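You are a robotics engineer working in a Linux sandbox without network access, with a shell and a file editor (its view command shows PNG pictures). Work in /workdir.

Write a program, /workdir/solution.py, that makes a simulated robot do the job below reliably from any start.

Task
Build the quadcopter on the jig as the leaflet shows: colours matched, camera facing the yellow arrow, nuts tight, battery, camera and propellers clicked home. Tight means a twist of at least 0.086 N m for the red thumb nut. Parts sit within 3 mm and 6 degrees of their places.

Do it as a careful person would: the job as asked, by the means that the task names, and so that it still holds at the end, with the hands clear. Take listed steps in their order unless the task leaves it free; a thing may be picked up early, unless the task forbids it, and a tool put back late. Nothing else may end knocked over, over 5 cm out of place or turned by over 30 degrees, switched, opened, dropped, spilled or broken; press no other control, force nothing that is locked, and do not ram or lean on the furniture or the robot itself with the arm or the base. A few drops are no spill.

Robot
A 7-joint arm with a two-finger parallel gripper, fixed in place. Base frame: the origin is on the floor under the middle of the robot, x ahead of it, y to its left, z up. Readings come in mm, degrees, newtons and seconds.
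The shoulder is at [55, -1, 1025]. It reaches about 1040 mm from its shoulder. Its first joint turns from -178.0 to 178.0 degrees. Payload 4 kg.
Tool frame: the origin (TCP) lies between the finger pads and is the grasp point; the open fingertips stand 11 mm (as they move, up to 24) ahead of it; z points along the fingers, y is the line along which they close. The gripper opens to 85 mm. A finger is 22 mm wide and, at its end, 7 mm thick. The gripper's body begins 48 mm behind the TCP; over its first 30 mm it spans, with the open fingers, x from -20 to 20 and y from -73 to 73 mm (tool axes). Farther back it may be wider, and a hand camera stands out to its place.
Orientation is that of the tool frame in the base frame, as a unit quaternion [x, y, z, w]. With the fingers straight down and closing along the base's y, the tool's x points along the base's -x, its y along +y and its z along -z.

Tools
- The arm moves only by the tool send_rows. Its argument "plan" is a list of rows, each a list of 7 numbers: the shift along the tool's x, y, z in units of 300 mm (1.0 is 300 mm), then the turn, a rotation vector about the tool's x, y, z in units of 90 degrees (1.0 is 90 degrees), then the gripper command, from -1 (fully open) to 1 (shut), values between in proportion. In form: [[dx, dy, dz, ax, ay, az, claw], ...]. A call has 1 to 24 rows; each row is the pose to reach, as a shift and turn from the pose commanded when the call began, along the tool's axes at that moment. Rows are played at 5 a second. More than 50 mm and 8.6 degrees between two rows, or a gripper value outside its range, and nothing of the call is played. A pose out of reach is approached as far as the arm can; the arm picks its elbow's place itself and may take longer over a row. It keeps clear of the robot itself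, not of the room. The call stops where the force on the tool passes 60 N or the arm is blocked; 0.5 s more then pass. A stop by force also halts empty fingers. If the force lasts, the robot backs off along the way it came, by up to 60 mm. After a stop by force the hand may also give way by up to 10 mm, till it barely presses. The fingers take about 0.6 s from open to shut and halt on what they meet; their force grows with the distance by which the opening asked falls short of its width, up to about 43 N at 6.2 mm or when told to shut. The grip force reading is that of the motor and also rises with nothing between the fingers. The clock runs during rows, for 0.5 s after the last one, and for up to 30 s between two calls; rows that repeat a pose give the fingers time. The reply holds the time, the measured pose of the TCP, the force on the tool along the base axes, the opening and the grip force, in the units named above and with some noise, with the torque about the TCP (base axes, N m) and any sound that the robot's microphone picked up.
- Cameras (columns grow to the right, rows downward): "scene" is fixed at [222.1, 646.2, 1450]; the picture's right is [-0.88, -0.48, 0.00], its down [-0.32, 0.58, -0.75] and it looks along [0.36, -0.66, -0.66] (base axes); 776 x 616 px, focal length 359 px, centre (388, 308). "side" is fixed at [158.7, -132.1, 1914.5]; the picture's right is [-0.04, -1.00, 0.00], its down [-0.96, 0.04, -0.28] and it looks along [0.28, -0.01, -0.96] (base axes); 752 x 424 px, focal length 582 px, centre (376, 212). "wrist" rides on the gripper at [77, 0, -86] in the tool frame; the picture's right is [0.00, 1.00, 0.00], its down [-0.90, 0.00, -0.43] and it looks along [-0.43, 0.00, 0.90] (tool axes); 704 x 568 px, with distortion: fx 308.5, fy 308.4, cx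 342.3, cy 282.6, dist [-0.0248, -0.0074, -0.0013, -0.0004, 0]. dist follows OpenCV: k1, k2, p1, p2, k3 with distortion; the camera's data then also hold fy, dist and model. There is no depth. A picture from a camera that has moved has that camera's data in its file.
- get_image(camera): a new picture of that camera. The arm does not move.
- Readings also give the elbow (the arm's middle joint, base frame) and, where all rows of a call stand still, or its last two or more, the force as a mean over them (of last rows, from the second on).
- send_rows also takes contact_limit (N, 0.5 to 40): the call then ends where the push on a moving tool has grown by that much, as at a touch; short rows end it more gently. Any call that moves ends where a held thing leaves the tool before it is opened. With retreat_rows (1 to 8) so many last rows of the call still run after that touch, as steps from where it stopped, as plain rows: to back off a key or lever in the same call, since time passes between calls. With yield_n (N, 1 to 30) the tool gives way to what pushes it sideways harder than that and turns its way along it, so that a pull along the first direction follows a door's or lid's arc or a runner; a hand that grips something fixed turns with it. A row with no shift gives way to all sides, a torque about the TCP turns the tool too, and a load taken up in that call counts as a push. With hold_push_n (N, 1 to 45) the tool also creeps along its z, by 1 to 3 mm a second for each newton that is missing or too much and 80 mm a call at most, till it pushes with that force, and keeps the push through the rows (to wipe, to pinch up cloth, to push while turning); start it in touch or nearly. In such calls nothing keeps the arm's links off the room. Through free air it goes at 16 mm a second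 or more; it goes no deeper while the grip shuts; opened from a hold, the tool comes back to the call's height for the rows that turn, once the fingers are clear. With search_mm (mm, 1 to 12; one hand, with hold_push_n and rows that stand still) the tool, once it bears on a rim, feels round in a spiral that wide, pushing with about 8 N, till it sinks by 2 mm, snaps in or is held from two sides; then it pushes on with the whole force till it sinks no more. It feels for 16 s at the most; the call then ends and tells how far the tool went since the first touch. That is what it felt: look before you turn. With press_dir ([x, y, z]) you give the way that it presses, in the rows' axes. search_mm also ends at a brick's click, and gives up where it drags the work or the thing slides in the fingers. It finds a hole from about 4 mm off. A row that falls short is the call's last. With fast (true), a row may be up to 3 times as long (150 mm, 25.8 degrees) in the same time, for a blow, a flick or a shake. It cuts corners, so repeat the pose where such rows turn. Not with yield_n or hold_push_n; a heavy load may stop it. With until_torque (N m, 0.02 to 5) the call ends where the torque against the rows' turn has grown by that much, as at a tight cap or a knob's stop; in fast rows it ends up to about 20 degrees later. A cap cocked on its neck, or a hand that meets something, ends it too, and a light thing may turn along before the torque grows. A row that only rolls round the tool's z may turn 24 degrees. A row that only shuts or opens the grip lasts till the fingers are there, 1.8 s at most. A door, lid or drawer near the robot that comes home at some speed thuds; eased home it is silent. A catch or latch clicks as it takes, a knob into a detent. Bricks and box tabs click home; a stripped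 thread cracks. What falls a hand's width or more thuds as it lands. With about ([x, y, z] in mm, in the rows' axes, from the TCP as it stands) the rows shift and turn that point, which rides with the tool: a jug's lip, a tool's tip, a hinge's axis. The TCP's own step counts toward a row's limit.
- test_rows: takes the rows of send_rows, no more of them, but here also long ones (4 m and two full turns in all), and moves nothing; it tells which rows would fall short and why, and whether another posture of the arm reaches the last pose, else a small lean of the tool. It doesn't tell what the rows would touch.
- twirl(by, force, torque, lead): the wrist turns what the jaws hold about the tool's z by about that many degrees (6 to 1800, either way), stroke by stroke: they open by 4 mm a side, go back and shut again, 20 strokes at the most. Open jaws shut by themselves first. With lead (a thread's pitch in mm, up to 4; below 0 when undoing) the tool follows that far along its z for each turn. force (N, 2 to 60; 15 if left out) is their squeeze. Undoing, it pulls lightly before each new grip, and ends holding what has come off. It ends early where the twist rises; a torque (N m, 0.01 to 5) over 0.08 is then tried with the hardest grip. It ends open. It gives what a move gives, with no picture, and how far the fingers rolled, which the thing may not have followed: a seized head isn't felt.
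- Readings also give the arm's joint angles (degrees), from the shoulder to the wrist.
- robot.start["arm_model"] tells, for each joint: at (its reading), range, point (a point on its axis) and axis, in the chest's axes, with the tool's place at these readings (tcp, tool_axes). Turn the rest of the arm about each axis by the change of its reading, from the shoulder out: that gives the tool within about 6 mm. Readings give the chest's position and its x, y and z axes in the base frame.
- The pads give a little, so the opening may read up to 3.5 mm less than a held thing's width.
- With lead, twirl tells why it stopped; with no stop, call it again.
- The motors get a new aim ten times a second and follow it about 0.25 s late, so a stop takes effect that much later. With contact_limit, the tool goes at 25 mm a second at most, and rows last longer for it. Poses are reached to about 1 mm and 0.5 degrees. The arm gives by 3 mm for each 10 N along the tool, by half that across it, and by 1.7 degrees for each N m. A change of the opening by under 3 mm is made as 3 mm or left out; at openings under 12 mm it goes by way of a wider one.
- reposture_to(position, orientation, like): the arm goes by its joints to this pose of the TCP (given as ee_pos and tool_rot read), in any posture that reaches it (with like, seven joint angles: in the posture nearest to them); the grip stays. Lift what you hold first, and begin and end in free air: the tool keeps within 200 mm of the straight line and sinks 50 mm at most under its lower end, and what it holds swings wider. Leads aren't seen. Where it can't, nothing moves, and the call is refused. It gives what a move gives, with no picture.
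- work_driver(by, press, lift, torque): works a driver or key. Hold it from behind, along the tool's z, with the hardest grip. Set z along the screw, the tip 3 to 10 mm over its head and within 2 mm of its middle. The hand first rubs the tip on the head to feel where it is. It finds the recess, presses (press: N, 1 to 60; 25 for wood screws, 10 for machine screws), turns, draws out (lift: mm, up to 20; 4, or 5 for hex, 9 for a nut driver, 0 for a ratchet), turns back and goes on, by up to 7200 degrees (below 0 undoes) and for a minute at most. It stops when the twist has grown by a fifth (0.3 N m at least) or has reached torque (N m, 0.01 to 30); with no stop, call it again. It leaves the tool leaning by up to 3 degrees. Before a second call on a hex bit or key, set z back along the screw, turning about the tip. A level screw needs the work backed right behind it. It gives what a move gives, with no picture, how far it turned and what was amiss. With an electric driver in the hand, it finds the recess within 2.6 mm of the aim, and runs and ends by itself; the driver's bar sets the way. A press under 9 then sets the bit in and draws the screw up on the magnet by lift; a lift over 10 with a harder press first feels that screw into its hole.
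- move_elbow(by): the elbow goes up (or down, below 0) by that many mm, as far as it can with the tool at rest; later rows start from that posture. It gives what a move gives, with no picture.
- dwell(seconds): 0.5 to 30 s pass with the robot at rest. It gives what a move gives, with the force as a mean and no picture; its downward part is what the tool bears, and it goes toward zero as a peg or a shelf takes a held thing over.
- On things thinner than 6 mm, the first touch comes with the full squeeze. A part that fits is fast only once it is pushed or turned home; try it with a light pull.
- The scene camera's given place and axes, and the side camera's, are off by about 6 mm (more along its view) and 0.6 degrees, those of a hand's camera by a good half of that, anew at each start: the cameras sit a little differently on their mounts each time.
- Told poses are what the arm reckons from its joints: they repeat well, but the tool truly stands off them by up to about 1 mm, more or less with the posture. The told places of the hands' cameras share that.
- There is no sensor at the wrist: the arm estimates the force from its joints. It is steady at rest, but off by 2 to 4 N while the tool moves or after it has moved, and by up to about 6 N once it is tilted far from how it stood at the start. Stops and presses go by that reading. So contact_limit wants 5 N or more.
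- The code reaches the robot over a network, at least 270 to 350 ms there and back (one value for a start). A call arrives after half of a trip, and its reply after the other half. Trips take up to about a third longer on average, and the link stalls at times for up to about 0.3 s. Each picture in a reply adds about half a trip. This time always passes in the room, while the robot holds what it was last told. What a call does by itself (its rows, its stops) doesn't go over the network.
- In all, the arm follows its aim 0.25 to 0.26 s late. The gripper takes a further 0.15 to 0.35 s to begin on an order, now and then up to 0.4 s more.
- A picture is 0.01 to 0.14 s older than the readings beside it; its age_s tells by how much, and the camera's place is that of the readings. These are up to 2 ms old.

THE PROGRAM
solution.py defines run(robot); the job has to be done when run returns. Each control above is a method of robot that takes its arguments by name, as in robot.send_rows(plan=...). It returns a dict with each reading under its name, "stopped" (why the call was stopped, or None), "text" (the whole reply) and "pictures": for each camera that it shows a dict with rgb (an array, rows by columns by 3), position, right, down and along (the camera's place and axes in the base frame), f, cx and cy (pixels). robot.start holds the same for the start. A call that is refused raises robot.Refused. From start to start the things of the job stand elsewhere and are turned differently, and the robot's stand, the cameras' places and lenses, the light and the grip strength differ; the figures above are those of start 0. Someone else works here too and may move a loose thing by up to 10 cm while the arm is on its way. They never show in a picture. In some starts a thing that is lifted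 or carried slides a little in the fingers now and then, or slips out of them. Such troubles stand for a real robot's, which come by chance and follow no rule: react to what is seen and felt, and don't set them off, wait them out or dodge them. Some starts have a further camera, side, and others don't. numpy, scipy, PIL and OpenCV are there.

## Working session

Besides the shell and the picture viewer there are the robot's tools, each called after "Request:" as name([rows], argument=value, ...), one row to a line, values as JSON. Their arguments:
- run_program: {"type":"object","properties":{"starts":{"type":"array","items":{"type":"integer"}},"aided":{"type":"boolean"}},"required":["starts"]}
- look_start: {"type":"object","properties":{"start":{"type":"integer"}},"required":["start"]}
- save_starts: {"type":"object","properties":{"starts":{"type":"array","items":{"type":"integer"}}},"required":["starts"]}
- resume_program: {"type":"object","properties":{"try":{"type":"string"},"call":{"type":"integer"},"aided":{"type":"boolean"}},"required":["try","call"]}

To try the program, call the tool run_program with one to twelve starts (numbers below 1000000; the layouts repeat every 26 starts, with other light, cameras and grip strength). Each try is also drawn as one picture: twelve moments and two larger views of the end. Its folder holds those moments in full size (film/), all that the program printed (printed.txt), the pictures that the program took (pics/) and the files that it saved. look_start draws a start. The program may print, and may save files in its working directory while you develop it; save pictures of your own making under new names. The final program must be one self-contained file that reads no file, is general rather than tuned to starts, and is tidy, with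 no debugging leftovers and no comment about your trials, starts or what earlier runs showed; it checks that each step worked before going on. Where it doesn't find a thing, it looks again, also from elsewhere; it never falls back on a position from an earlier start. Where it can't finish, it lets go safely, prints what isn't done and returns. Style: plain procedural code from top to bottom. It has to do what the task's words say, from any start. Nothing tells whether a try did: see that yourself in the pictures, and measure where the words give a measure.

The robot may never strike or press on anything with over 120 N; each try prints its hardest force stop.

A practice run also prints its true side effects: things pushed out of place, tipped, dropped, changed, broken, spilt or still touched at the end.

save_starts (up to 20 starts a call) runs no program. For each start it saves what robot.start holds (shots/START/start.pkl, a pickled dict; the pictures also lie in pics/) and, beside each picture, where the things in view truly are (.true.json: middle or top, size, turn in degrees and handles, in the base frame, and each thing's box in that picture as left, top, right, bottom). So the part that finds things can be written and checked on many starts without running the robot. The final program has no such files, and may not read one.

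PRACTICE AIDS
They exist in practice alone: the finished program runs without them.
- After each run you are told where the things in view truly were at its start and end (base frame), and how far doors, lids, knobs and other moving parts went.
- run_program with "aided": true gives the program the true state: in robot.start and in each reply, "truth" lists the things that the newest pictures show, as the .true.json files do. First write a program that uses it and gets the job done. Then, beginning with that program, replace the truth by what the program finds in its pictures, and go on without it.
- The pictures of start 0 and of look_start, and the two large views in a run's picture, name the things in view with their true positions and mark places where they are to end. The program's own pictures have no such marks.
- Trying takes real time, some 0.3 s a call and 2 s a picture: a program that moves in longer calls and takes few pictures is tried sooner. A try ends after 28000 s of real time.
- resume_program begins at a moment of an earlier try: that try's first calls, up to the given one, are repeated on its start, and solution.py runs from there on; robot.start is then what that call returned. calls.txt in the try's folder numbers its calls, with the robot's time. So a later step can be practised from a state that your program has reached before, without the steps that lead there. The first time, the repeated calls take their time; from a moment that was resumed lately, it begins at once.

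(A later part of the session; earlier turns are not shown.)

View /workdir/view/side_0.png

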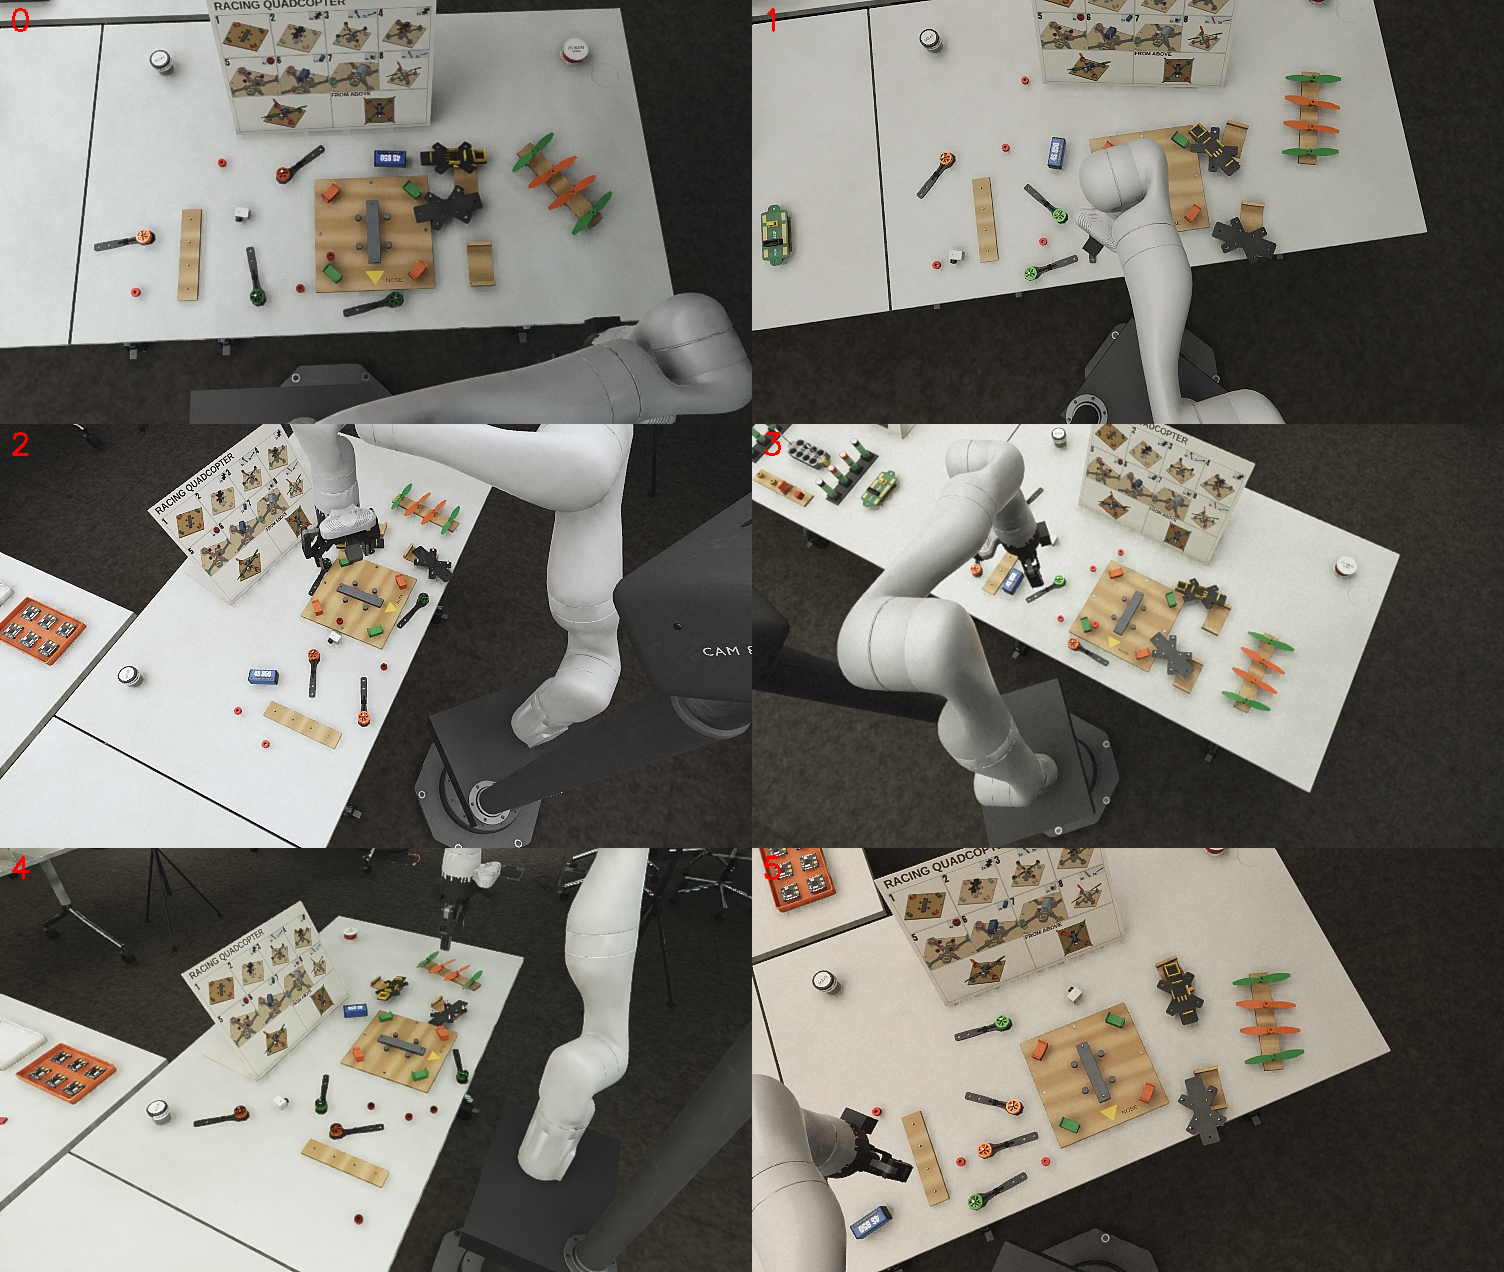

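View /workdir/view/side_6.png

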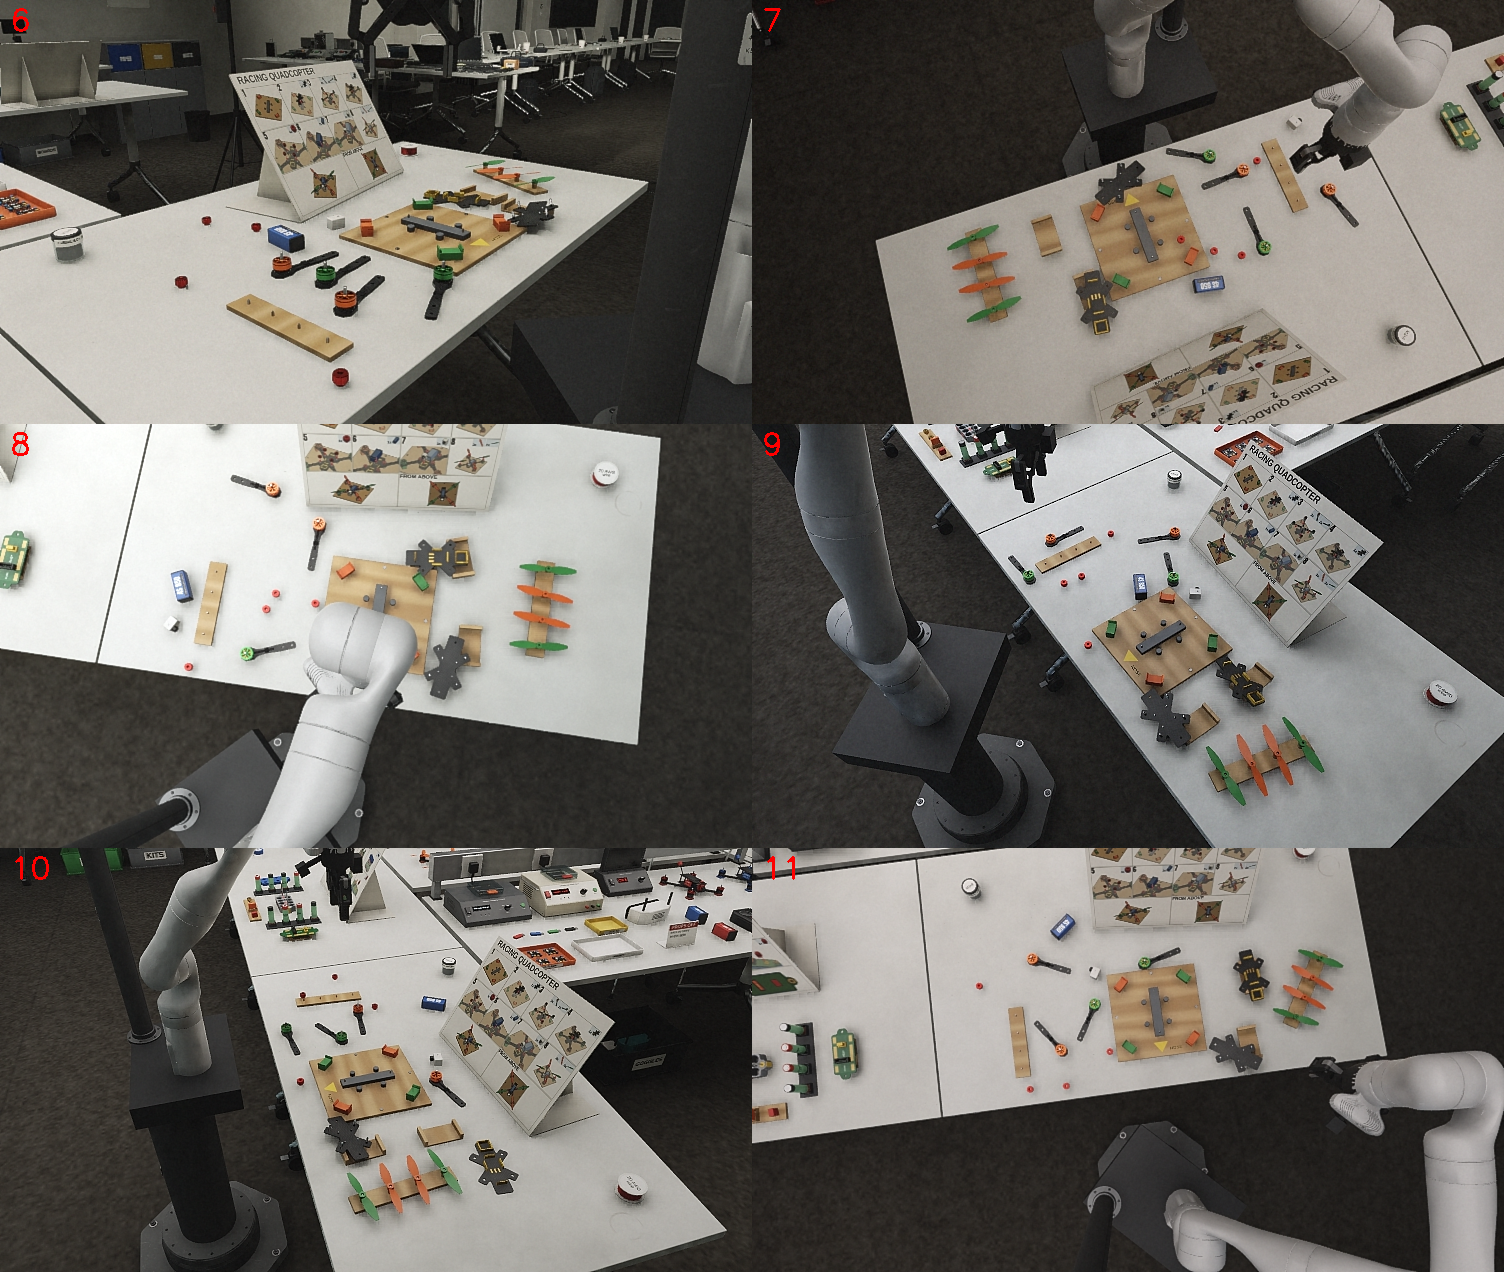

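```bash
cd /workdir; cat > truths.py <<'E'
import json,glob
def truth(s):
    T={}
    for f in sorted(glob.glob(f'shots/{s}/pics/*.true.json')):
        for t in json.load(open(f))['things']:
            T[(t['name'],tuple(t['centre']))]=t
    return list(T.values())
if __name__=='__main__':
    import collections
    for nm in ['studded','top deck','battery','camera']:
        print(nm)
        for s in range(26):
            for t in truth(s):
                if nm in t['name']: print('  ',s,t['centre'],t['size'],t['yaw'],t['tilt'],t['foot_top_z'])
E
python3 truths.py
```

```text
studded
   0 [504.0, -300.0, 765.0] [89.0, 140.0, 20.0] 10.0 5 [749.0, 781.0]
   1 [447.0, 119.0, 767.0] [89.0, 140.0, 20.0] 15.0 0 [757.0, 777.0]
   2 [561.0, 31.0, 767.0] [89.0, 140.0, 20.0] 109.0 0 [757.0, 777.0]
   3 [465.0, 184.0, 763.0] [89.0, 140.0, 20.0] -157.0 5 [747.0, 780.0]
   4 [393.0, -379.0, 763.0] [89.0, 140.0, 20.0] 159.0 13 [740.0, 785.0]
   5 [541.0, -46.0, 765.0] [89.0, 140.0, 20.0] 126.0 20 [740.0, 790.0]
   6 [516.0, 62.0, 764.0] [89.0, 140.0, 20.0] -119.0 13 [743.0, 784.0]
   7 [317.0, -104.0, 756.0] [89.0, 140.0, 20.0] -156.0 7 [738.0, 774.0]
   8 [585.0, 72.0, 764.0] [89.0, 140.0, 20.0] 124.0 6 [748.0, 781.0]
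   9 [565.0, 53.0, 764.0] [89.0, 140.0, 20.0] -138.0 17 [737.0, 791.0]
   10 [364.0, -371.0, 763.0] [89.0, 140.0, 20.0] -170.0 11 [744.0, 781.0]
   11 [465.0, 132.0, 762.0] [89.0, 140.0, 20.0] -169.0 10 [740.0, 784.0]
   12 [324.0, -379.0, 760.0] [89.0, 140.0, 20.0] -171.0 10 [736.0, 783.0]
   13 [336.0, -387.0, 761.0] [89.0, 140.0, 20.0] -149.0 12 [735.0, 787.0]
   14 [493.0, 150.0, 761.0] [89.0, 140.0, 20.0] 62.0 12 [735.0, 786.0]
   15 [449.0, -194.0, 766.0] [89.0, 140.0, 20.0] 1.0 10 [749.0, 784.0]
   16 [553.0, 128.0, 764.0] [89.0, 140.0, 20.0] -4.0 7 [746.0, 782.0]
   17 [478.0, 65.0, 758.0] [89.0, 140.0, 20.0] 8.0 8 [737.0, 779.0]
   18 [486.0, 100.0, 767.0] [89.0, 140.0, 20.0] 37.0 0 [757.0, 777.0]
   19 [601.0, 75.0, 761.0] [89.0, 140.0, 20.0] 47.0 9 [743.0, 779.0]
   20 [496.0, 192.0, 766.0] [89.0, 140.0, 20.0] -140.0 6 [749.0, 783.0]
   21 [526.0, 130.0, 765.0] [89.0, 140.0, 20.0] -107.0 14 [738.0, 792.0]
   22 [464.0, 116.0, 763.0] [89.0, 140.0, 20.0] -52.0 15 [734.0, 793.0]
   23 [391.0, -264.0, 763.0] [89.0, 140.0, 20.0] 69.0 17 [738.0, 788.0]
   24 [586.0, 67.0, 764.0] [89.0, 140.0, 20.0] 90.0 16 [734.0, 794.0]
   25 [536.0, 93.0, 762.0] [89.0, 140.0, 20.0] -157.0 9 [742.0, 782.0]
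top deck
   0 [616.0, -322.0, 758.0] [89.0, 140.0, 12.0] 0.0 17 [740.0, 777.0]
   1 [576.0, 291.0, 762.0] [89.0, 140.0, 12.0] 167.0 5 [749.0, 774.0]
   2 [710.0, 197.0, 753.0] [89.0, 140.0, 12.0] 161.0 2 [744.0, 762.0]
   3 [597.0, 326.0, 758.0] [89.0, 140.0, 12.0] -130.0 14 [736.0, 781.0]
   4 [587.0, -419.0, 761.0] [89.0, 140.0, 12.0] 178.0 12 [744.0, 777.0]
   5 [762.0, 81.0, 763.0] [89.0, 140.0, 12.0] 129.0 0 [757.0, 769.0]
   6 [647.0, 176.0, 749.0] [89.0, 140.0, 12.0] 144.0 3 [739.0, 760.0]
   7 [571.0, -247.0, 763.0] [89.0, 140.0, 12.0] 82.0 0 [757.0, 769.0]
   8 [716.0, 282.0, 760.0] [89.0, 140.0, 12.0] 52.0 6 [746.0, 774.0]
   9 [719.0, 171.0, 759.0] [89.0, 140.0, 12.0] 36.0 15 [737.0, 782.0]
   10 [631.0, -527.0, 746.0] [89.0, 140.0, 12.0] 174.0 0 [740.0, 752.0]
   11 [661.0, 221.0, 763.0] [89.0, 140.0, 12.0] -40.0 0 [757.0, 769.0]
   12 [536.0, -407.0, 763.0] [89.0, 140.0, 12.0] -82.0 0 [757.0, 769.0]
   13 [593.0, -353.0, 760.0] [89.0, 140.0, 12.0] -147.0 5 [748.0, 773.0]
   14 [578.0, 367.0, 751.0] [89.0, 140.0, 12.0] -137.0 6 [740.0, 762.0]
   15 [316.0, -70.0, 752.0] [89.0, 140.0, 12.0] -165.0 7 [739.0, 766.0]
   16 [732.0, 300.0, 763.0] [89.0, 140.0, 12.0] -30.0 0 [757.0, 769.0]
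   17 [691.0, 231.0, 752.0] [89.0, 140.0, 12.0] -130.0 8 [740.0, 765.0]
   18 [629.0, 216.0, 763.0] [89.0, 140.0, 12.0] -23.0 0 [757.0, 769.0]
   19 [706.0, 175.0, 760.0] [89.0, 140.0, 12.0] 123.0 12 [740.0, 781.0]
   20 [592.0, 323.0, 760.0] [89.0, 140.0, 12.0] -154.0 5 [746.0, 773.0]
   21 [688.0, 268.0, 761.0] [89.0, 140.0, 12.0] -150.0 17 [737.0, 785.0]
   22 [836.0, 195.0, 746.0] [89.0, 140.0, 12.0] -133.0 0 [740.0, 752.0]
   23 [563.0, -297.0, 763.0] [89.0, 140.0, 12.0] -94.0 0 [757.0, 769.0]
   24 [713.0, 236.0, 757.0] [89.0, 140.0, 12.0] -114.0 13 [736.0, 779.0]
   25 [689.0, 167.0, 763.0] [89.0, 140.0, 12.0] -40.0 0 [757.0, 769.0]
battery
   0 [618.0, -187.0, 753.0] [30.0, 68.0, 27.0] -4.0 0 [740.0, 767.0]
   1 [356.0, 571.0, 753.0] [30.0, 68.0, 27.0] -62.0 0 [740.0, 767.0]
   2 [391.0, 558.0, 753.0] [30.0, 68.0, 27.0] 158.0 0 [740.0, 767.0]
   3 [115.0, 510.0, 753.0] [30.0, 68.0, 27.0] -43.0 0 [740.0, 767.0]
   4 [638.0, -274.0, 753.0] [30.0, 68.0, 27.0] -56.0 0 [740.0, 767.0]
   5 [99.0, 466.0, 753.0] [30.0, 68.0, 27.0] 57.0 0 [740.0, 767.0]
   6 [439.0, 516.0, 753.0] [30.0, 68.0, 27.0] -52.0 0 [740.0, 767.0]
   7 [617.0, 3.0, 753.0] [30.0, 68.0, 27.0] 169.0 0 [740.0, 767.0]
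   8 [218.0, 568.0, 753.0] [30.0, 68.0, 27.0] -20.0 0 [740.0, 767.0]
   9 [460.0, 408.0, 753.0] [30.0, 68.0, 27.0] -166.0 0 [740.0, 767.0]
   10 [740.0, 77.0, 753.0] [30.0, 68.0, 27.0] 57.0 0 [740.0, 767.0]
   11 [460.0, 707.0, 753.0] [30.0, 68.0, 27.0] 84.0 0 [740.0, 767.0]
   12 [535.0, -62.0, 753.0] [30.0, 68.0, 27.0] -78.0 0 [740.0, 767.0]
   13 [626.0, -152.0, 753.0] [30.0, 68.0, 27.0] 142.0 0 [740.0, 767.0]
   14 [488.0, 458.0, 753.0] [30.0, 68.0, 27.0] -66.0 0 [740.0, 767.0]
   15 [753.0, 152.0, 753.0] [30.0, 68.0, 27.0] 8.0 0 [740.0, 767.0]
   16 [464.0, 766.0, 753.0] [30.0, 68.0, 27.0] -126.0 0 [740.0, 767.0]
   17 [557.0, 505.0, 753.0] [30.0, 68.0, 27.0] -54.0 0 [740.0, 767.0]
   18 [283.0, 471.0, 753.0] [30.0, 68.0, 27.0] -42.0 0 [740.0, 767.0]
   19 [662.0, 305.0, 753.0] [30.0, 68.0, 27.0] 10.0 0 [740.0, 767.0]
   20 [407.0, 531.0, 753.0] [30.0, 68.0, 27.0] -87.0 0 [740.0, 767.0]
   21 [377.0, 656.0, 753.0] [30.0, 68.0, 27.0] 91.0 0 [740.0, 767.0]
   22 [347.0, 643.0, 753.0] [30.0, 68.0, 27.0] 46.0 0 [740.0, 767.0]
   23 [596.0, 138.0, 753.0] [30.0, 68.0, 27.0] -171.0 0 [740.0, 767.0]
   24 [415.0, 487.0, 753.0] [30.0, 68.0, 27.0] -106.0 0 [740.0, 767.0]
   25 [316.0, 610.0, 753.0] [30.0, 68.0, 27.0] 142.0 0 [740.0, 767.0]
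camera
   0 [506.0, 124.0, 750.0] [21.0, 29.0, 29.0] 160.0 90 [740.0, 761.0]
   1 [38.0, 604.0, 750.0] [21.0, 29.0, 29.0] -158.0 90 [740.0, 761.0]
   2 [432.0, 364.0, 750.0] [21.0, 29.0, 29.0] 116.0 90 [740.0, 761.0]
   3 [247.0, 607.0, 750.0] [21.0, 29.0, 29.0] 127.0 90 [740.0, 761.0]
   4 [638.0, 103.0, 750.0] [21.0, 29.0, 29.0] -116.0 90 [740.0, 761.0]
   5 [677.0, 294.0, 750.0] [21.0, 29.0, 29.0] 62.0 90 [740.0, 761.0]
   6 [521.0, 432.0, 750.0] [21.0, 29.0, 29.0] 22.0 90 [740.0, 761.0]
   7 [311.0, 361.0, 750.0] [21.0, 29.0, 29.0] 101.0 90 [740.0, 761.0]
   8 [153.0, 509.0, 750.0] [21.0, 29.0, 29.0] -83.0 90 [740.0, 761.0]
   9 [601.0, 415.0, 750.0] [21.0, 29.0, 29.0] 87.0 90 [740.0, 761.0]
   10 [649.0, -166.0, 750.0] [21.0, 29.0, 29.0] 158.0 90 [740.0, 761.0]
   11 [412.0, 564.0, 750.0] [21.0, 29.0, 29.0] 93.0 90 [740.0, 761.0]
   12 [491.0, 203.0, 750.0] [21.0, 29.0, 29.0] -2.0 90 [740.0, 761.0]
   13 [608.0, 160.0, 750.0] [21.0, 29.0, 29.0] -157.0 90 [740.0, 761.0]
   14 [397.0, 573.0, 750.0] [21.0, 29.0, 29.0] 104.0 90 [740.0, 761.0]
   15 [535.0, 280.0, 750.0] [21.0, 29.0, 29.0] 167.0 90 [740.0, 761.0]
   16 [330.0, 744.0, 750.0] [21.0, 29.0, 29.0] 132.0 90 [740.0, 761.0]
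   17 [294.0, 595.0, 750.0] [21.0, 29.0, 29.0] -57.0 90 [740.0, 761.0]
   18 [214.0, 709.0, 750.0] [21.0, 29.0, 29.0] -177.0 90 [740.0, 761.0]
   19 [331.0, 639.0, 750.0] [21.0, 29.0, 29.0] -22.0 90 [740.0, 761.0]
   20 [485.0, 443.0, 750.0] [21.0, 29.0, 29.0] 180.0 90 [740.0, 761.0]
   21 [576.0, 353.0, 750.0] [21.0, 29.0, 29.0] -105.0 90 [740.0, 761.0]
   22 [214.0, 518.0, 750.0] [21.0, 29.0, 29.0] -117.0 90 [740.0, 761.0]
   23 [486.0, 136.0, 750.0] [21.0, 29.0, 29.0] -135.0 90 [740.0, 761.0]
   24 [397.0, 616.0, 750.0] [21.0, 29.0, 29.0] 35.0 90 [740.0, 761.0]
   25 [546.0, 601.0, 750.0] [21.0, 29.0, 29.0] 17.0 90 [740.0, 761.0]
```

```bash
cd /workdir; python3 -c "
from truths import *
import collections
for s in range(26):
    T=truth(s)
    print(s,len(T),'arms',[(int(t['centre'][0]),int(t['centre'][1]),int(t['centre'][2]),int(t['yaw']),t['tilt']) for t in T if 'arm' in t['name']],'nuts',[(int(t['centre'][0]),int(t['centre'][1]),int(t['centre'][2]),t['tilt']) for t in T if 'nut' in t['name']])
for s in range(26):
    T=truth(s)
    print(s,[(t['name'][0],int(t['centre'][0]),int(t['centre'][1]),int(t['centre'][2]),int(t['yaw']),t['tilt']) for t in T if 'prop' in t['name']])
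print(set(k for s in range(26) for t in truth(s) for k in t), set(t['name'] for s in range(26) for t in truth(s)))
"
```

```text
0 16 arms [(379, 98, 758, -169, 0), (617, 4, 758, 127, 0), (310, -139, 758, -77, 0), (461, 365, 758, -81, 0)] nuts [(625, 170, 747, 0), (411, -57, 756, 0), (355, 332, 747, 0), (350, 5, 747, 0)]
1 16 arms [(146, 425, 758, 146, 0), (256, 395, 758, 39, 0), (251, 522, 758, -94, 0), (153, 762, 758, 1, 0)] nuts [(298, 673, 747, 0), (450, 738, 747, 0), (-1, 628, 747, 0), (180, 472, 747, 0)]
2 16 arms [(442, 140, 758, -60, 0), (250, 348, 758, 161, 0), (636, 343, 758, -42, 0), (362, 441, 758, -20, 0)] nuts [(330, 636, 747, 0), (474, 335, 756, 0), (316, 272, 747, 0), (230, 592, 747, 0)]
3 16 arms [(211, 753, 758, -147, 0), (33, 620, 758, -102, 0), (194, 464, 758, 14, 0), (257, 257, 758, 133, 0)] nuts [(297, 322, 756, 0), (212, 369, 747, 0), (425, 510, 747, 0), (336, 485, 747, 0)]
4 16 arms [(300, -197, 758, 117, 0), (737, 198, 758, -142, 0), (566, 32, 758, 114, 0), (445, 96, 758, 36, 0)] nuts [(353, 15, 747, 0), (444, 23, 747, 0), (308, -30, 747, 0), (345, 280, 747, 0)]
5 16 arms [(244, 269, 758, 141, 0), (400, 352, 758, -83, 0), (534, 441, 758, -51, 0), (334, 290, 758, 130, 0)] nuts [(293, 563, 747, 0), (330, 204, 747, 0), (193, 518, 747, 0), (267, 360, 747, 0)]
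6 16 arms [(235, 299, 758, -21, 0), (358, 481, 758, 128, 0), (326, 423, 758, 141, 0), (248, 403, 758, 148, 0)] nuts [(514, 573, 747, 0), (58, 439, 747, 0), (558, 669, 747, 0), (303, 656, 747, 0)]
7 16 arms [(305, 84, 758, 60, 0), (546, 372, 758, -164, 0), (537, 158, 758, -1, 0), (391, 141, 758, 93, 0)] nuts [(376, 230, 747, 0), (580, 102, 747, 0), (549, 46, 747, 0), (500, -19, 756, 0)]
8 16 arms [(291, 338, 758, 156, 0), (517, 473, 758, 43, 0), (395, 194, 758, 141, 0), (488, 672, 758, -56, 0)] nuts [(436, 360, 747, 0), (129, 410, 747, 0), (340, 415, 747, 0), (378, 432, 747, 0)]
9 16 arms [(135, 426, 758, -43, 0), (485, 609, 758, 22, 0), (528, 494, 758, -74, 0), (218, 573, 758, -134, 0)] nuts [(367, 211, 747, 0), (302, 423, 747, 0), (346, 599, 747, 0), (263, 392, 747, 0)]
10 16 arms [(315, 27, 758, 95, 0), (632, -280, 758, 106, 0), (424, 31, 758, -63, 0), (516, 66, 758, 82, 0)] nuts [(304, -151, 747, 0), (507, 318, 747, 0), (575, 119, 747, 0), (388, 226, 755, 0)]
11 16 arms [(301, 498, 758, 14, 0), (199, 548, 758, -100, 0), (553, 448, 758, 150, 0), (356, 676, 758, 110, 0)] nuts [(267, 399, 747, 0), (196, 788, 747, 0), (125, 435, 747, 0), (60, 506, 747, 0)]
12 16 arms [(316, 16, 758, 92, 0), (591, 211, 758, -153, 0), (636, 108, 758, -174, 0), (395, -95, 758, -8, 0)] nuts [(409, 51, 747, 0), (298, -160, 747, 0), (515, -185, 756, 0), (494, -8, 747, 0)]
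13 16 arms [(364, 77, 758, 92, 0), (604, 32, 758, 86, 0), (442, -56, 758, 8, 0), (449, 43, 758, 128, 0)] nuts [(370, 262, 747, 0), (313, 293, 747, 0), (544, -191, 756, 0), (321, 127, 747, 0)]
14 16 arms [(187, 392, 758, 69, 0), (62, 688, 758, -135, 0), (283, 497, 758, 136, 0), (187, 566, 758, -144, 0)] nuts [(338, 512, 747, 0), (190, 749, 747, 0), (272, 654, 747, 0), (333, 634, 747, 0)]
15 16 arms [(596, 169, 758, 77, 0), (538, 380, 758, -73, 0), (504, 173, 758, 70, 0), (319, 161, 758, 66, 0)] nuts [(717, 321, 747, 0), (289, 246, 747, 180), (531, 7, 756, 0), (397, 115, 747, 0)]
16 16 arms [(266, 382, 758, -24, 0), (421, 482, 758, 111, 0), (144, 610, 758, -137, 0), (300, 472, 758, 135, 0)] nuts [(388, 586, 747, 0), (568, 567, 747, 0), (273, 691, 747, 0), (496, 256, 756, 0)]
17 16 arms [(264, 232, 758, -27, 0), (431, 400, 758, 145, 0), (368, 561, 758, -132, 0), (381, 316, 758, 145, 0)] nuts [(196, 533, 747, 0), (481, 530, 747, 0), (116, 414, 747, 0), (267, 558, 747, 0)]
18 16 arms [(367, 460, 758, -131, 0), (243, 327, 758, 37, 0), (448, 523, 758, 128, 0), (288, 637, 758, -37, 0)] nuts [(489, 665, 747, 0), (210, 386, 747, 0), (236, 546, 747, 0), (482, 282, 756, 0)]
19 16 arms [(281, 292, 758, 140, 0), (440, 450, 758, 32, 0), (574, 376, 758, -14, 0), (400, 97, 758, -48, 0)] nuts [(341, 466, 747, 0), (462, 570, 747, 0), (213, 391, 747, 0), (446, 301, 756, 0)]
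20 16 arms [(272, 575, 758, 37, 0), (339, 782, 758, 17, 0), (140, 794, 758, -4, 0), (183, 501, 758, 148, 0)] nuts [(-2, 607, 747, 0), (91, 659, 747, 0), (354, 661, 747, 0), (343, 350, 756, 0)]
21 16 arms [(327, 201, 758, -48, 0), (485, 482, 758, -89, 0), (301, 499, 758, -79, 0), (236, 405, 758, 123, 0)] nuts [(178, 671, 747, 0), (394, 562, 747, 0), (166, 308, 747, 0), (409, 381, 756, 0)]
22 16 arms [(265, 351, 758, 128, 0), (77, 639, 758, -6, 0), (569, 474, 758, 150, 0), (357, 490, 758, -78, 0)] nuts [(210, 684, 747, 0), (259, 469, 747, 0), (432, 653, 747, 0), (283, 674, 747, 0)]
23 16 arms [(453, 474, 758, -74, 0), (663, 230, 758, 104, 0), (505, 242, 758, 46, 0), (386, 198, 758, 85, 0)] nuts [(393, 2, 756, 0), (307, 69, 747, 0), (541, -6, 756, 0), (281, 271, 747, 0)]
24 16 arms [(246, 325, 758, 129, 0), (588, 461, 758, 87, 0), (496, 659, 758, 38, 0), (345, 391, 758, 105, 0)] nuts [(172, 584, 747, 0), (282, 513, 747, 0), (119, 633, 747, 0), (438, 429, 748, 90)]
25 16 arms [(206, 305, 758, 144, 0), (304, 355, 758, -45, 0), (383, 464, 758, 65, 0), (347, 164, 758, -32, 0)] nuts [(410, 651, 747, 0), (356, 579, 747, 0), (493, 545, 747, 0), (224, 477, 755, 0)]
0 [('g', 479, -596, 764, -49, 0), ('o', 525, -561, 764, -56, 0), ('g', 617, -490, 764, -51, 0), ('o', 571, -526, 764, -58, 0)]
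1 [('g', 698, 114, 764, -54, 0), ('o', 747, 144, 764, -61, 0), ('g', 846, 205, 764, -56, 0), ('o', 796, 175, 764, -63, 0)]
2 [('g', 687, -83, 764, -51, 0), ('o', 735, -50, 764, -58, 0), ('g', 830, 17, 764, -53, 0), ('o', 782, -16, 764, -60, 0)]
3 [('g', 603, 14, 764, -40, 0), ('o', 643, 56, 764, -47, 0), ('g', 723, 140, 764, -42, 0), ('o', 683, 98, 764, -49, 0)]
4 [('g', 373, -555, 764, -103, 0), ('o', 429, -573, 764, -110, 0), ('g', 540, -607, 764, -105, 0), ('o', 484, -590, 764, -112, 0)]
5 [('g', 702, -149, 764, -59, 0), ('o', 754, -123, 764, -66, 0), ('g', 857, -70, 764, -61, 0), ('o', 805, -96, 764, -68, 0)]
6 [('g', 697, -11, 764, -64, 0), ('o', 751, 10, 764, -71, 0), ('g', 859, 52, 764, -66, 0), ('o', 805, 31, 764, -73, 0)]
7 [('g', 337, -470, 764, -85, 0), ('o', 395, -469, 764, -92, 0), ('g', 511, -466, 764, -87, 0), ('o', 453, -468, 764, -94, 0)]
8 [('g', 773, -9, 764, -42, 0), ('o', 815, 31, 764, -49, 0), ('g', 898, 112, 764, -44, 0), ('o', 856, 72, 764, -51, 0)]
9 [('g', 695, -51, 764, -55, 0), ('o', 745, -21, 764, -62, 0), ('g', 845, 38, 764, -57, 0), ('o', 795, 9, 764, -64, 0)]
10 [('g', 347, -538, 764, -82, 0), ('o', 405, -534, 764, -89, 0), ('g', 520, -525, 764, -84, 0), ('o', 463, -529, 764, -91, 0)]
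11 [('g', 639, 61, 764, -73, 0), ('o', 695, 74, 764, -80, 0), ('g', 808, 100, 764, -75, 0), ('o', 752, 87, 764, -82, 0)]
12 [('g', 310, -567, 764, -95, 0), ('o', 368, -575, 764, -102, 0), ('g', 482, -592, 764, -97, 0), ('o', 425, -584, 764, -104, 0)]
13 [('g', 378, -595, 764, -77, 0), ('o', 435, -586, 764, -84, 0), ('g', 550, -569, 764, -79, 0), ('o', 493, -577, 764, -86, 0)]
14 [('g', 596, -66, 764, -23, 0), ('o', 623, -14, 764, -30, 0), ('g', 676, 89, 764, -25, 0), ('o', 649, 38, 764, -32, 0)]
15 [('g', 362, -435, 764, -71, 0), ('o', 418, -419, 764, -78, 0), ('g', 530, -389, 764, -73, 0), ('o', 474, -404, 764, -80, 0)]
16 [('g', 704, -13, 764, -35, 0), ('o', 740, 32, 764, -42, 0), ('g', 814, 122, 764, -37, 0), ('o', 777, 77, 764, -44, 0)]
17 [('g', 776, -161, 764, -16, 0), ('o', 796, -106, 764, -23, 0), ('g', 835, 3, 764, -18, 0), ('o', 816, -52, 764, -25, 0)]
18 [('g', 670, -35, 764, -21, 0), ('o', 695, 18, 764, -28, 0), ('g', 744, 123, 764, -23, 0), ('o', 719, 70, 764, -30, 0)]
19 [('g', 673, -95, 764, -47, 0), ('o', 718, -59, 764, -54, 0), ('g', 808, 15, 764, -49, 0), ('o', 763, -22, 764, -56, 0)]
20 [('g', 675, 11, 764, -26, 0), ('o', 704, 61, 764, -33, 0), ('g', 762, 162, 764, -28, 0), ('o', 733, 112, 764, -35, 0)]
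21 [('g', 661, -25, 764, -46, 0), ('o', 705, 12, 764, -53, 0), ('g', 794, 87, 764, -48, 0), ('o', 749, 50, 764, -55, 0)]
22 [('g', 632, 13, 764, -78, 0), ('o', 690, 21, 764, -85, 0), ('g', 805, 38, 764, -80, 0), ('o', 747, 30, 764, -87, 0)]
23 [('g', 339, -426, 764, -93, 0), ('o', 397, -433, 764, -100, 0), ('g', 512, -447, 764, -95, 0), ('o', 455, -440, 764, -102, 0)]
24 [('g', 739, -44, 764, -35, 0), ('o', 776, 1, 764, -42, 0), ('g', 848, 92, 764, -37, 0), ('o', 812, 46, 764, -44, 0)]
25 [('g', 712, -118, 764, -14, 0), ('o', 729, -62, 764, -21, 0), ('g', 764, 48, 764, -16, 0), ('o', 747, -7, 764, -23, 0)]
{'name', 'tilt', 'yaw', 'box', 'size', 'centre', 'foot_top_z'} {'red thumb nut', 'green motor arm', 'orange two-blade propeller', 'top deck', 'blue flight battery', 'studded bottom plate', 'green two-blade propeller', 'orange motor arm', 'white nose camera'}
```

```bash
cd /workdir; cat > solution.py <<'E'
import numpy as np, os
from scipy.spatial.transform import Rotation as Rot, Slerp
CAMP=np.array([77.,0,-86]); CAMZ=np.array([-0.43,0,0.90]); CAMZ/=np.linalg.norm(CAMZ)
def down(yaw,pitch=0):
    return Rot.from_euler('z',yaw,degrees=True)*Rot.from_quat([0,1,0,0])*Rot.from_euler('y',pitch,degrees=True)
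def run(robot):
    print(os.getcwd(), os.listdir('.'), os.path.exists('/workdir/truths.py'))
    print([a for a in dir(robot) if not a.startswith('_')])
    st={'p':np.array(robot.start['ee_pos']),'R':Rot.from_quat(robot.start['tool_rot']),'g':-1}
    def move(p,R,**kw):
        p=np.array(p,float)
        d=np.linalg.norm(p-st['p']); rv=(st['R'].inv()*R).as_rotvec()
        n=max(1,int(np.ceil(max(d/45,np.degrees(np.linalg.norm(rv))/8))))
        p0,R0=st['p'],st['R']
        for a in range(0,n,24):
            rows=[]
            for i in range(a+1,min(n,a+24)+1):
                pi=p0+(p-p0)*i/n; Ri=R0*Rot.from_rotvec(rv*i/n)
                rows.append(list(st['R'].inv().apply(pi-st['p'])/300)+list((st['R'].inv()*Ri).as_rotvec(degrees=True)/90)+[st['g']])
            r=robot.send_rows(plan=rows,**kw)
            st['p'],st['R']=pi,Ri
        print(np.round(p),r['text'],list(r['pictures']),list(r))
        return r
    def look(t,dist,yaw,pitch=0):
        R=down(yaw,pitch)
        move(np.array(t)-R.apply(CAMZ*dist+CAMP),R)
        return robot.get_image(camera='wrist')
    move([400,-300,1000],down(0))
    look([480,-140,749],330,0,25.5)
    look([480,-140,749],220,0,25.5)
    look([760,-100,850],330,0,-30)
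    look([770,-10,870],170,0,-35)
    look([770,-150,870],170,0,-35)
    look([480,-140,749],330,0,0)
    look([504,-300,765],180,0,25.5)
    look([616,-322,758],180,0,25.5)
    look([550,-540,758],200,0,25.5)
    look([618,-187,753],170,0,25.5)
    look([506,124,750],170,0,25.5)
    look([379,98,750],170,0,25.5)
E
```

```text
(no output)
```

Request:
run_program(starts=[0], aided=true)

```text
start 0: the program ran to its end; ended at 34 s after 25 calls; force stops 0; side effects: none; picture: runs/003_start0/film.png
truly, at the start (base frame, mm): studded bottom plate middle [504.0, -300.0, 765.0], turned 10.0 degrees; green motor arm middle [379.0, 98.0, 758.0], turned -169.0 degrees; orange motor arm middle [617.0, 4.0, 758.0], turned 127.0 degrees; green motor arm middle [310.0, -139.0, 758.0], turned -77.0 degrees; orange motor arm middle [461.0, 365.0, 758.0], turned -81.0 degrees; top deck middle [616.0, -322.0, 758.0], turned 0.0 degrees; red thumb nut middle [625.0, 170.0, 747.0], turned -16.0 degrees; red thumb nut middle [411.0, -57.0, 756.0], turned 11.0 degrees; red thumb nut middle [355.0, 332.0, 747.0], turned 62.0 degrees; red thumb nut middle [350.0, 5.0, 747.0], turned -108.0 degrees; blue flight battery middle [618.0, -187.0, 753.0], turned -4.0 degrees; white nose camera middle [506.0, 124.0, 750.0], turned 160.0 degrees; green two-blade propeller middle [479.0, -596.0, 764.0], turned -49.0 degrees; orange two-blade propeller middle [525.0, -561.0, 764.0], turned -56.0 degrees; green two-blade propeller middle [617.0, -490.0, 764.0], turned -51.0 degrees; orange two-blade propeller middle [571.0, -526.0, 764.0], turned -58.0 degrees
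truly, at the end (base frame, mm): studded bottom plate middle [504.0, -300.0, 765.0], turned 10.0 degrees; green motor arm middle [379.0, 98.0, 758.0], turned -169.0 degrees; orange motor arm middle [617.0, 4.0, 758.0], turned 127.0 degrees; green motor arm middle [310.0, -139.0, 758.0], turned -77.0 degrees; orange motor arm middle [461.0, 365.0, 758.0], turned -81.0 degrees; top deck middle [616.0, -322.0, 758.0], turned 0.0 degrees; red thumb nut middle [625.0, 170.0, 747.0], turned -16.0 degrees; red thumb nut middle [411.0, -57.0, 756.0], turned 11.0 degrees; red thumb nut middle [355.0, 332.0, 747.0], turned 62.0 degrees; red thumb nut middle [350.0, 5.0, 747.0], turned -108.0 degrees; blue flight battery middle [618.0, -187.0, 753.0], turned -4.0 degrees; white nose camera middle [506.0, 124.0, 750.0], turned 160.0 degrees; green two-blade propeller middle [479.0, -596.0, 764.0], turned -49.0 degrees; orange two-blade propeller middle [525.0, -561.0, 764.0], turned -56.0 degrees; green two-blade propeller middle [617.0, -490.0, 764.0], turned -51.0 degrees; orange two-blade propeller middle [571.0, -526.0, 764.0], turned -58.0 degrees
, 'clock', 'ee_pos', 'tool_rot', 'contact_force', 'moment', 'finger_gap', 'gripper_force', 'joint angles', 'elbow', 'out of reach, approached as far as the arm can', "joints allow a turn about the tool's z of", 'chest position', 'chest axes', 'truth', 'pictures']
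[ 650. -187.  812.] clock: 28.7
ee_pos: [648.2, 24.7, 796.9]
tool_rot: [0.0, 0.976, -0.003, -0.219]
contact_force: [0.8, 1.2, -1.7]
moment: [-0.06, 0.13, 0.07]
finger_gap: 85.2
gripper_force: 0.0
joint angles: [6.8, 77.1, 29.3, 22.2, -26.5, 108.6, -175.8]
elbow: [469.1, 42.0, 1116.1]
joints allow a turn about the tool's z of: [0.0, -360.0]
chest position: [0.1, 0.0, 1024.8]
chest axes: [[1.0, 0.0001, 0.0], [-0.0001, 1.0, 0.0], [0.0, 0.0, 1.0]] [] ['stopped', 'text', 'clock', 'ee_pos', 'tool_rot', 'contact_force', 'moment', 'finger_gap', 'gripper_force', 'joint angles', 'elbow', "joints allow a turn about the tool's z of", 'chest position', 'chest axes', 'truth', 'pictures']
[538. 124. 809.] clock: 31.7
ee_pos: [565.8, 247.0, 792.8]
tool_rot: [-0.002, 0.976, 0.0, -0.216]
contact_force: [0.4, 0.4, -1.7]
moment: [0.13, -0.08, 0.05]
finger_gap: 85.2
gripper_force: 0.0
joint angles: [41.3, 83.6, 87.5, 45.1, -81.7, 117.5, -175.4]
elbow: [382.1, 268.0, 1065.2]
out of reach, approached as far as the arm can: row 6 (row 6: joint 6, 7 at its end (1 is at the shoulder); short by 11.0 mm and 0.0 degrees)
joints allow a turn about the tool's z of: [0.0, -350.0]
chest position: [0.1, 0.0, 1024.8]
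chest axes: [[1.0, 0.0, 0.0], [0.0, 1.0, 0.0], [0.0, 0.0, 1.0]] [] ['stopped', 'text', 'clock', 'ee_pos', 'tool_rot', 'contact_force', 'moment', 'finger_gap', 'gripper_force', 'joint angles', 'elbow', 'out of reach, approached as far as the arm can', "joints allow a turn about the tool's z of", 'chest position', 'chest axes', 'truth', 'pictures']
[411.  98. 809.] clock: 33.8
ee_pos: [438.5, 220.3, 791.8]
tool_rot: [-0.002, 0.977, 0.0, -0.215]
contact_force: [-0.2, 0.6, -0.9]
moment: [0.01, 0.06, -0.06]
finger_gap: 85.2
gripper_force: 0.1
joint angles: [57.8, 73.3, 76.5, 84.4, -62.1, 101.6, -157.0]
elbow: [284.1, 337.0, 1139.9]
joints allow a turn about the tool's z of: [20.0, -360.0]
chest position: [0.1, 0.0, 1024.8]
chest axes: [[1.0, 0.0001, 0.0], [-0.0001, 1.0, 0.0], [0.0, 0.0, 1.0]] [] ['stopped', 'text', 'clock', 'ee_pos', 'tool_rot', 'contact_force', 'moment', 'finger_gap', 'gripper_force', 'joint angles', 'elbow', "joints allow a turn about the tool's z of", 'chest position', 'chest axes', 'truth', 'pictures']
```

```bash
cd /workdir; ls runs/003_start0 runs/003_start0/pics; cat runs/003_start0/calls.txt; grep -v -E "^(chest|elbow|moment|finger|gripper|contact)" runs/003_start0/printed.txt | cut -c1-260
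```

```text
runs/003_start0:
calls.txt
film
film.png
pics
printed.txt
solution.py

runs/003_start0/pics:
000_scene.json
000_scene.png
000_side.json
000_side.png
000_wrist.json
000_wrist.png
003_wrist.json
003_wrist.png
006_wrist.json
006_wrist.png
008_wrist.json
008_wrist.png
010_wrist.json
010_wrist.png
013_wrist.json
013_wrist.png
015_wrist.json
015_wrist.png
018_wrist.json
018_wrist.png
020_wrist.json
020_wrist.png
023_wrist.json
023_wrist.png
025_wrist.json
025_wrist.png
028_wrist.json
028_wrist.png
030_wrist.json
030_wrist.png
1 2.7 s send_rows
2 4.6 s send_rows
3 5.0 s get_image
4 7.3 s send_rows
5 7.6 s get_image
6 9.9 s send_rows
7 10.2 s get_image
8 12.1 s send_rows
9 12.4 s get_image
10 14.2 s send_rows
11 14.5 s get_image
12 17.0 s send_rows
13 17.3 s get_image
14 19.6 s send_rows
15 19.9 s get_image
16 21.8 s send_rows
17 22.1 s get_image
18 25.2 s send_rows
19 25.5 s get_image
20 28.7 s send_rows
21 29.0 s get_image
22 31.7 s send_rows
23 32.0 s get_image
24 33.8 s send_rows
25 34.1 s get_image
/workdir/runs/003_start0 ['.link', 'solution.py', 'printed.txt', 'pics'] True
['Refused', 'start']
[ 400. -300. 1000.] clock: 2.7
ee_pos: [399.9, -300.7, 1000.5]
tool_rot: [-0.001, 1.0, 0.0, 0.0]
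joint angles: [-46.3, 22.3, -6.6, 87.3, 2.7, 70.6, -140.7]
joints allow a turn about the tool's z of: [40.0, -360.0]
[ 512. -140.  968.] clock: 4.6
ee_pos: [511.2, -139.7, 968.3]
tool_rot: [0.001, 0.975, 0.0, -0.221]
joint angles: [-14.8, 44.9, -2.7, 59.1, 7.3, 101.0, -167.8]
joints allow a turn about the tool's z of: [10.0, -360.0]
[ 512. -140.  858.] clock: 7.3
ee_pos: [512.9, -140.1, 858.5]
tool_rot: [0.001, 0.976, 0.001, -0.22]
joint angles: [-12.7, 51.0, 1.9, 67.8, 4.5, 86.0, -167.1]
joints allow a turn about the tool's z of: [50.0, -360.0]
[ 598. -100. 1001.] clock: 9.9
ee_pos: [597.6, -99.8, 1001.0]
tool_rot: [0.001, 0.967, 0.001, 0.256]
joint angles: [-16.0, 17.3, -1.6, 102.7, -12.9, 31.7, -156.2]
joints allow a turn about the tool's z of: [60.0, -360.0]
[734. -10. 927.] clock: 12.1
ee_pos: [735.2, -9.0, 926.7]
tool_rot: [0.0, 0.955, 0.001, 0.298]
joint angles: [7.4, 35.9, 13.6, 90.9, -25.2, 20.8, -157.7]
joints allow a turn about the tool's z of: [50.0, -360.0]
[ 734. -150.  927.] clock: 14.2
ee_pos: [734.6, -149.2, 927.0]
tool_rot: [-0.001, 0.954, 0.002, 0.299]
joint angles: [-14.6, 38.0, 4.0, 85.9, -29.7, 25.6, -139.4]
joints allow a turn about the tool's z of: [60.0, -360.0]
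[ 415. -140.  961.] clock: 17.0
ee_pos: [414.7, -139.8, 961.4]
tool_rot: [0.003, 1.0, 0.002, 0.003]
joint angles: [-6.4, 15.2, 19.6, 106.1, -6.3, 59.5, -151.8]
joints allow a turn about the tool's z of: [30.0, -360.0]
[ 536. -300.  834.] clock: 19.6
ee_pos: [536.8, -300.3, 833.9]
tool_rot: [0.001, 0.975, 0.0, -0.222]
joint angles: [-19.7, 65.1, 20.9, 43.0, -5.4, 95.8, -147.1]
joints allow a turn about the tool's z of: [30.0, -350.0]
[ 648. -322.  827.] clock: 21.8
ee_pos: [587.7, -310.0, 830.2]
tool_rot: [0.001, 0.975, -0.002, -0.221]
joint angles: [-24.3, 80.9, 20.6, 5.2, -8.0, 116.7, -150.6]
out of reach, approached as far as the arm can: row 2 (row 2: joint 4, 6 at its end (1 is at the shoulder); short by 24.0 mm and 0.0 degrees)
joints allow a turn about the tool's z of: [20.0, -320.0]
[ 582. -540.  847.] clock: 25.2
ee_pos: [579.8, -329.1, 831.9]
tool_rot: [0.001, 0.976, -0.001, -0.218]
joint angles: [-26.5, 81.8, 13.7, 2.8, -0.8, 117.6, -149.1]
out of reach, approached as far as the arm can: row 1 (row 1: joint 4, 6 at its end (1 is at the shoulder); short by 18.0 mm and 0.0 degrees)
joints allow a turn about the tool's z of: [20.0, -320.0]
[ 650. -187.  812.] clock: 28.7
ee_pos: [648.2, 24.7, 796.9]
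tool_rot: [0.0, 0.976, -0.003, -0.219]
joint angles: [6.8, 77.1, 29.3, 22.2, -26.5, 108.6, -175.8]
joints allow a turn about the tool's z of: [0.0, -360.0]
[538. 124. 809.] clock: 31.7
ee_pos: [565.8, 247.0, 792.8]
tool_rot: [-0.002, 0.976, 0.0, -0.216]
joint angles: [41.3, 83.6, 87.5, 45.1, -81.7, 117.5, -175.4]
out of reach, approached as far as the arm can: row 6 (row 6: joint 6, 7 at its end (1 is at the shoulder); short by 11.0 mm and 0.0 degrees)
joints allow a turn about the tool's z of: [0.0, -350.0]
[411.  98. 809.] clock: 33.8
ee_pos: [438.5, 220.3, 791.8]
tool_rot: [-0.002, 0.977, 0.0, -0.215]
joint angles: [57.8, 73.3, 76.5, 84.4, -62.1, 101.6, -157.0]
joints allow a turn about the tool's z of: [20.0, -360.0]
```

View /workdir/runs/003_start0/pics/008_wrist.png

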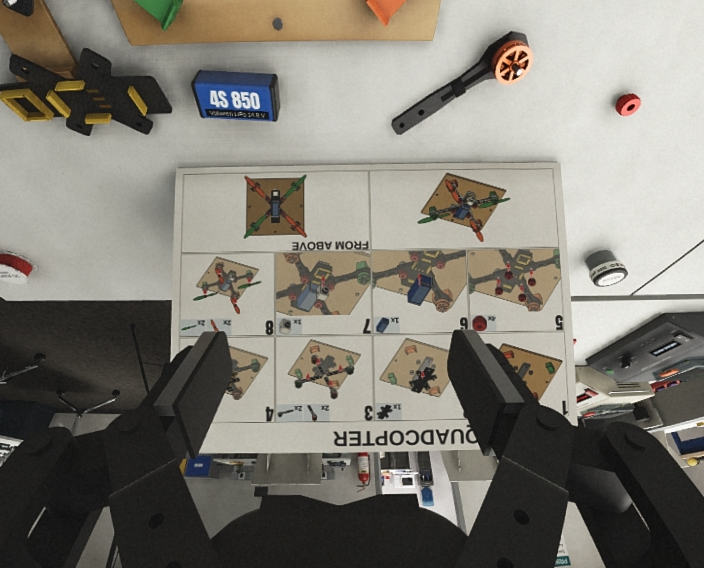

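```bash
cd /workdir; cat > mont.py <<'E'
import sys,cv2,numpy as np
def mont(files,out,cols=2,scale=1.0,crop=None):
    ims=[]
    for f in files:
        im=cv2.imread(f) if isinstance(f,str) else f
        if crop: im=im[crop[1]:crop[3],crop[0]:crop[2]]
        im=cv2.resize(im,None,fx=scale,fy=scale,interpolation=cv2.INTER_CUBIC if scale>1 else cv2.INTER_AREA)
        if isinstance(f,str): cv2.putText(im,f.split('/')[-1][:9],(5,18),0,0.6,(0,0,255),2)
        ims.append(im)
    h=max(i.shape[0] for i in ims); w=max(i.shape[1] for i in ims)
    ims=[cv2.copyMakeBorder(i,0,h-i.shape[0],0,w-i.shape[1],0) for i in ims]
    while len(ims)%cols: ims.append(np.zeros_like(ims[0]))
    cv2.imwrite(out,np.vstack([np.hstack(ims[i:i+cols]) for i in range(0,len(ims),cols)]))
if __name__=='__main__':
    import argparse
    a=argparse.ArgumentParser(); a.add_argument('files',nargs='+'); a.add_argument('-o',default='view/m.png'); a.add_argument('-c',type=int,default=2); a.add_argument('-s',type=float,default=1); a.add_argument('--crop',type=int,nargs=4)
    a=a.parse_args(); mont(a.files,a.o,a.c,a.s,a.crop)
E
python3 mont.py runs/003_start0/pics/0{10,13}_wrist.png -s 1.5 -o view/m.png;python3 mont.py runs/003_start0/pics/0{03,06,15,18}_wrist.png -o view/m2.png
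```

```text
(no output)
```

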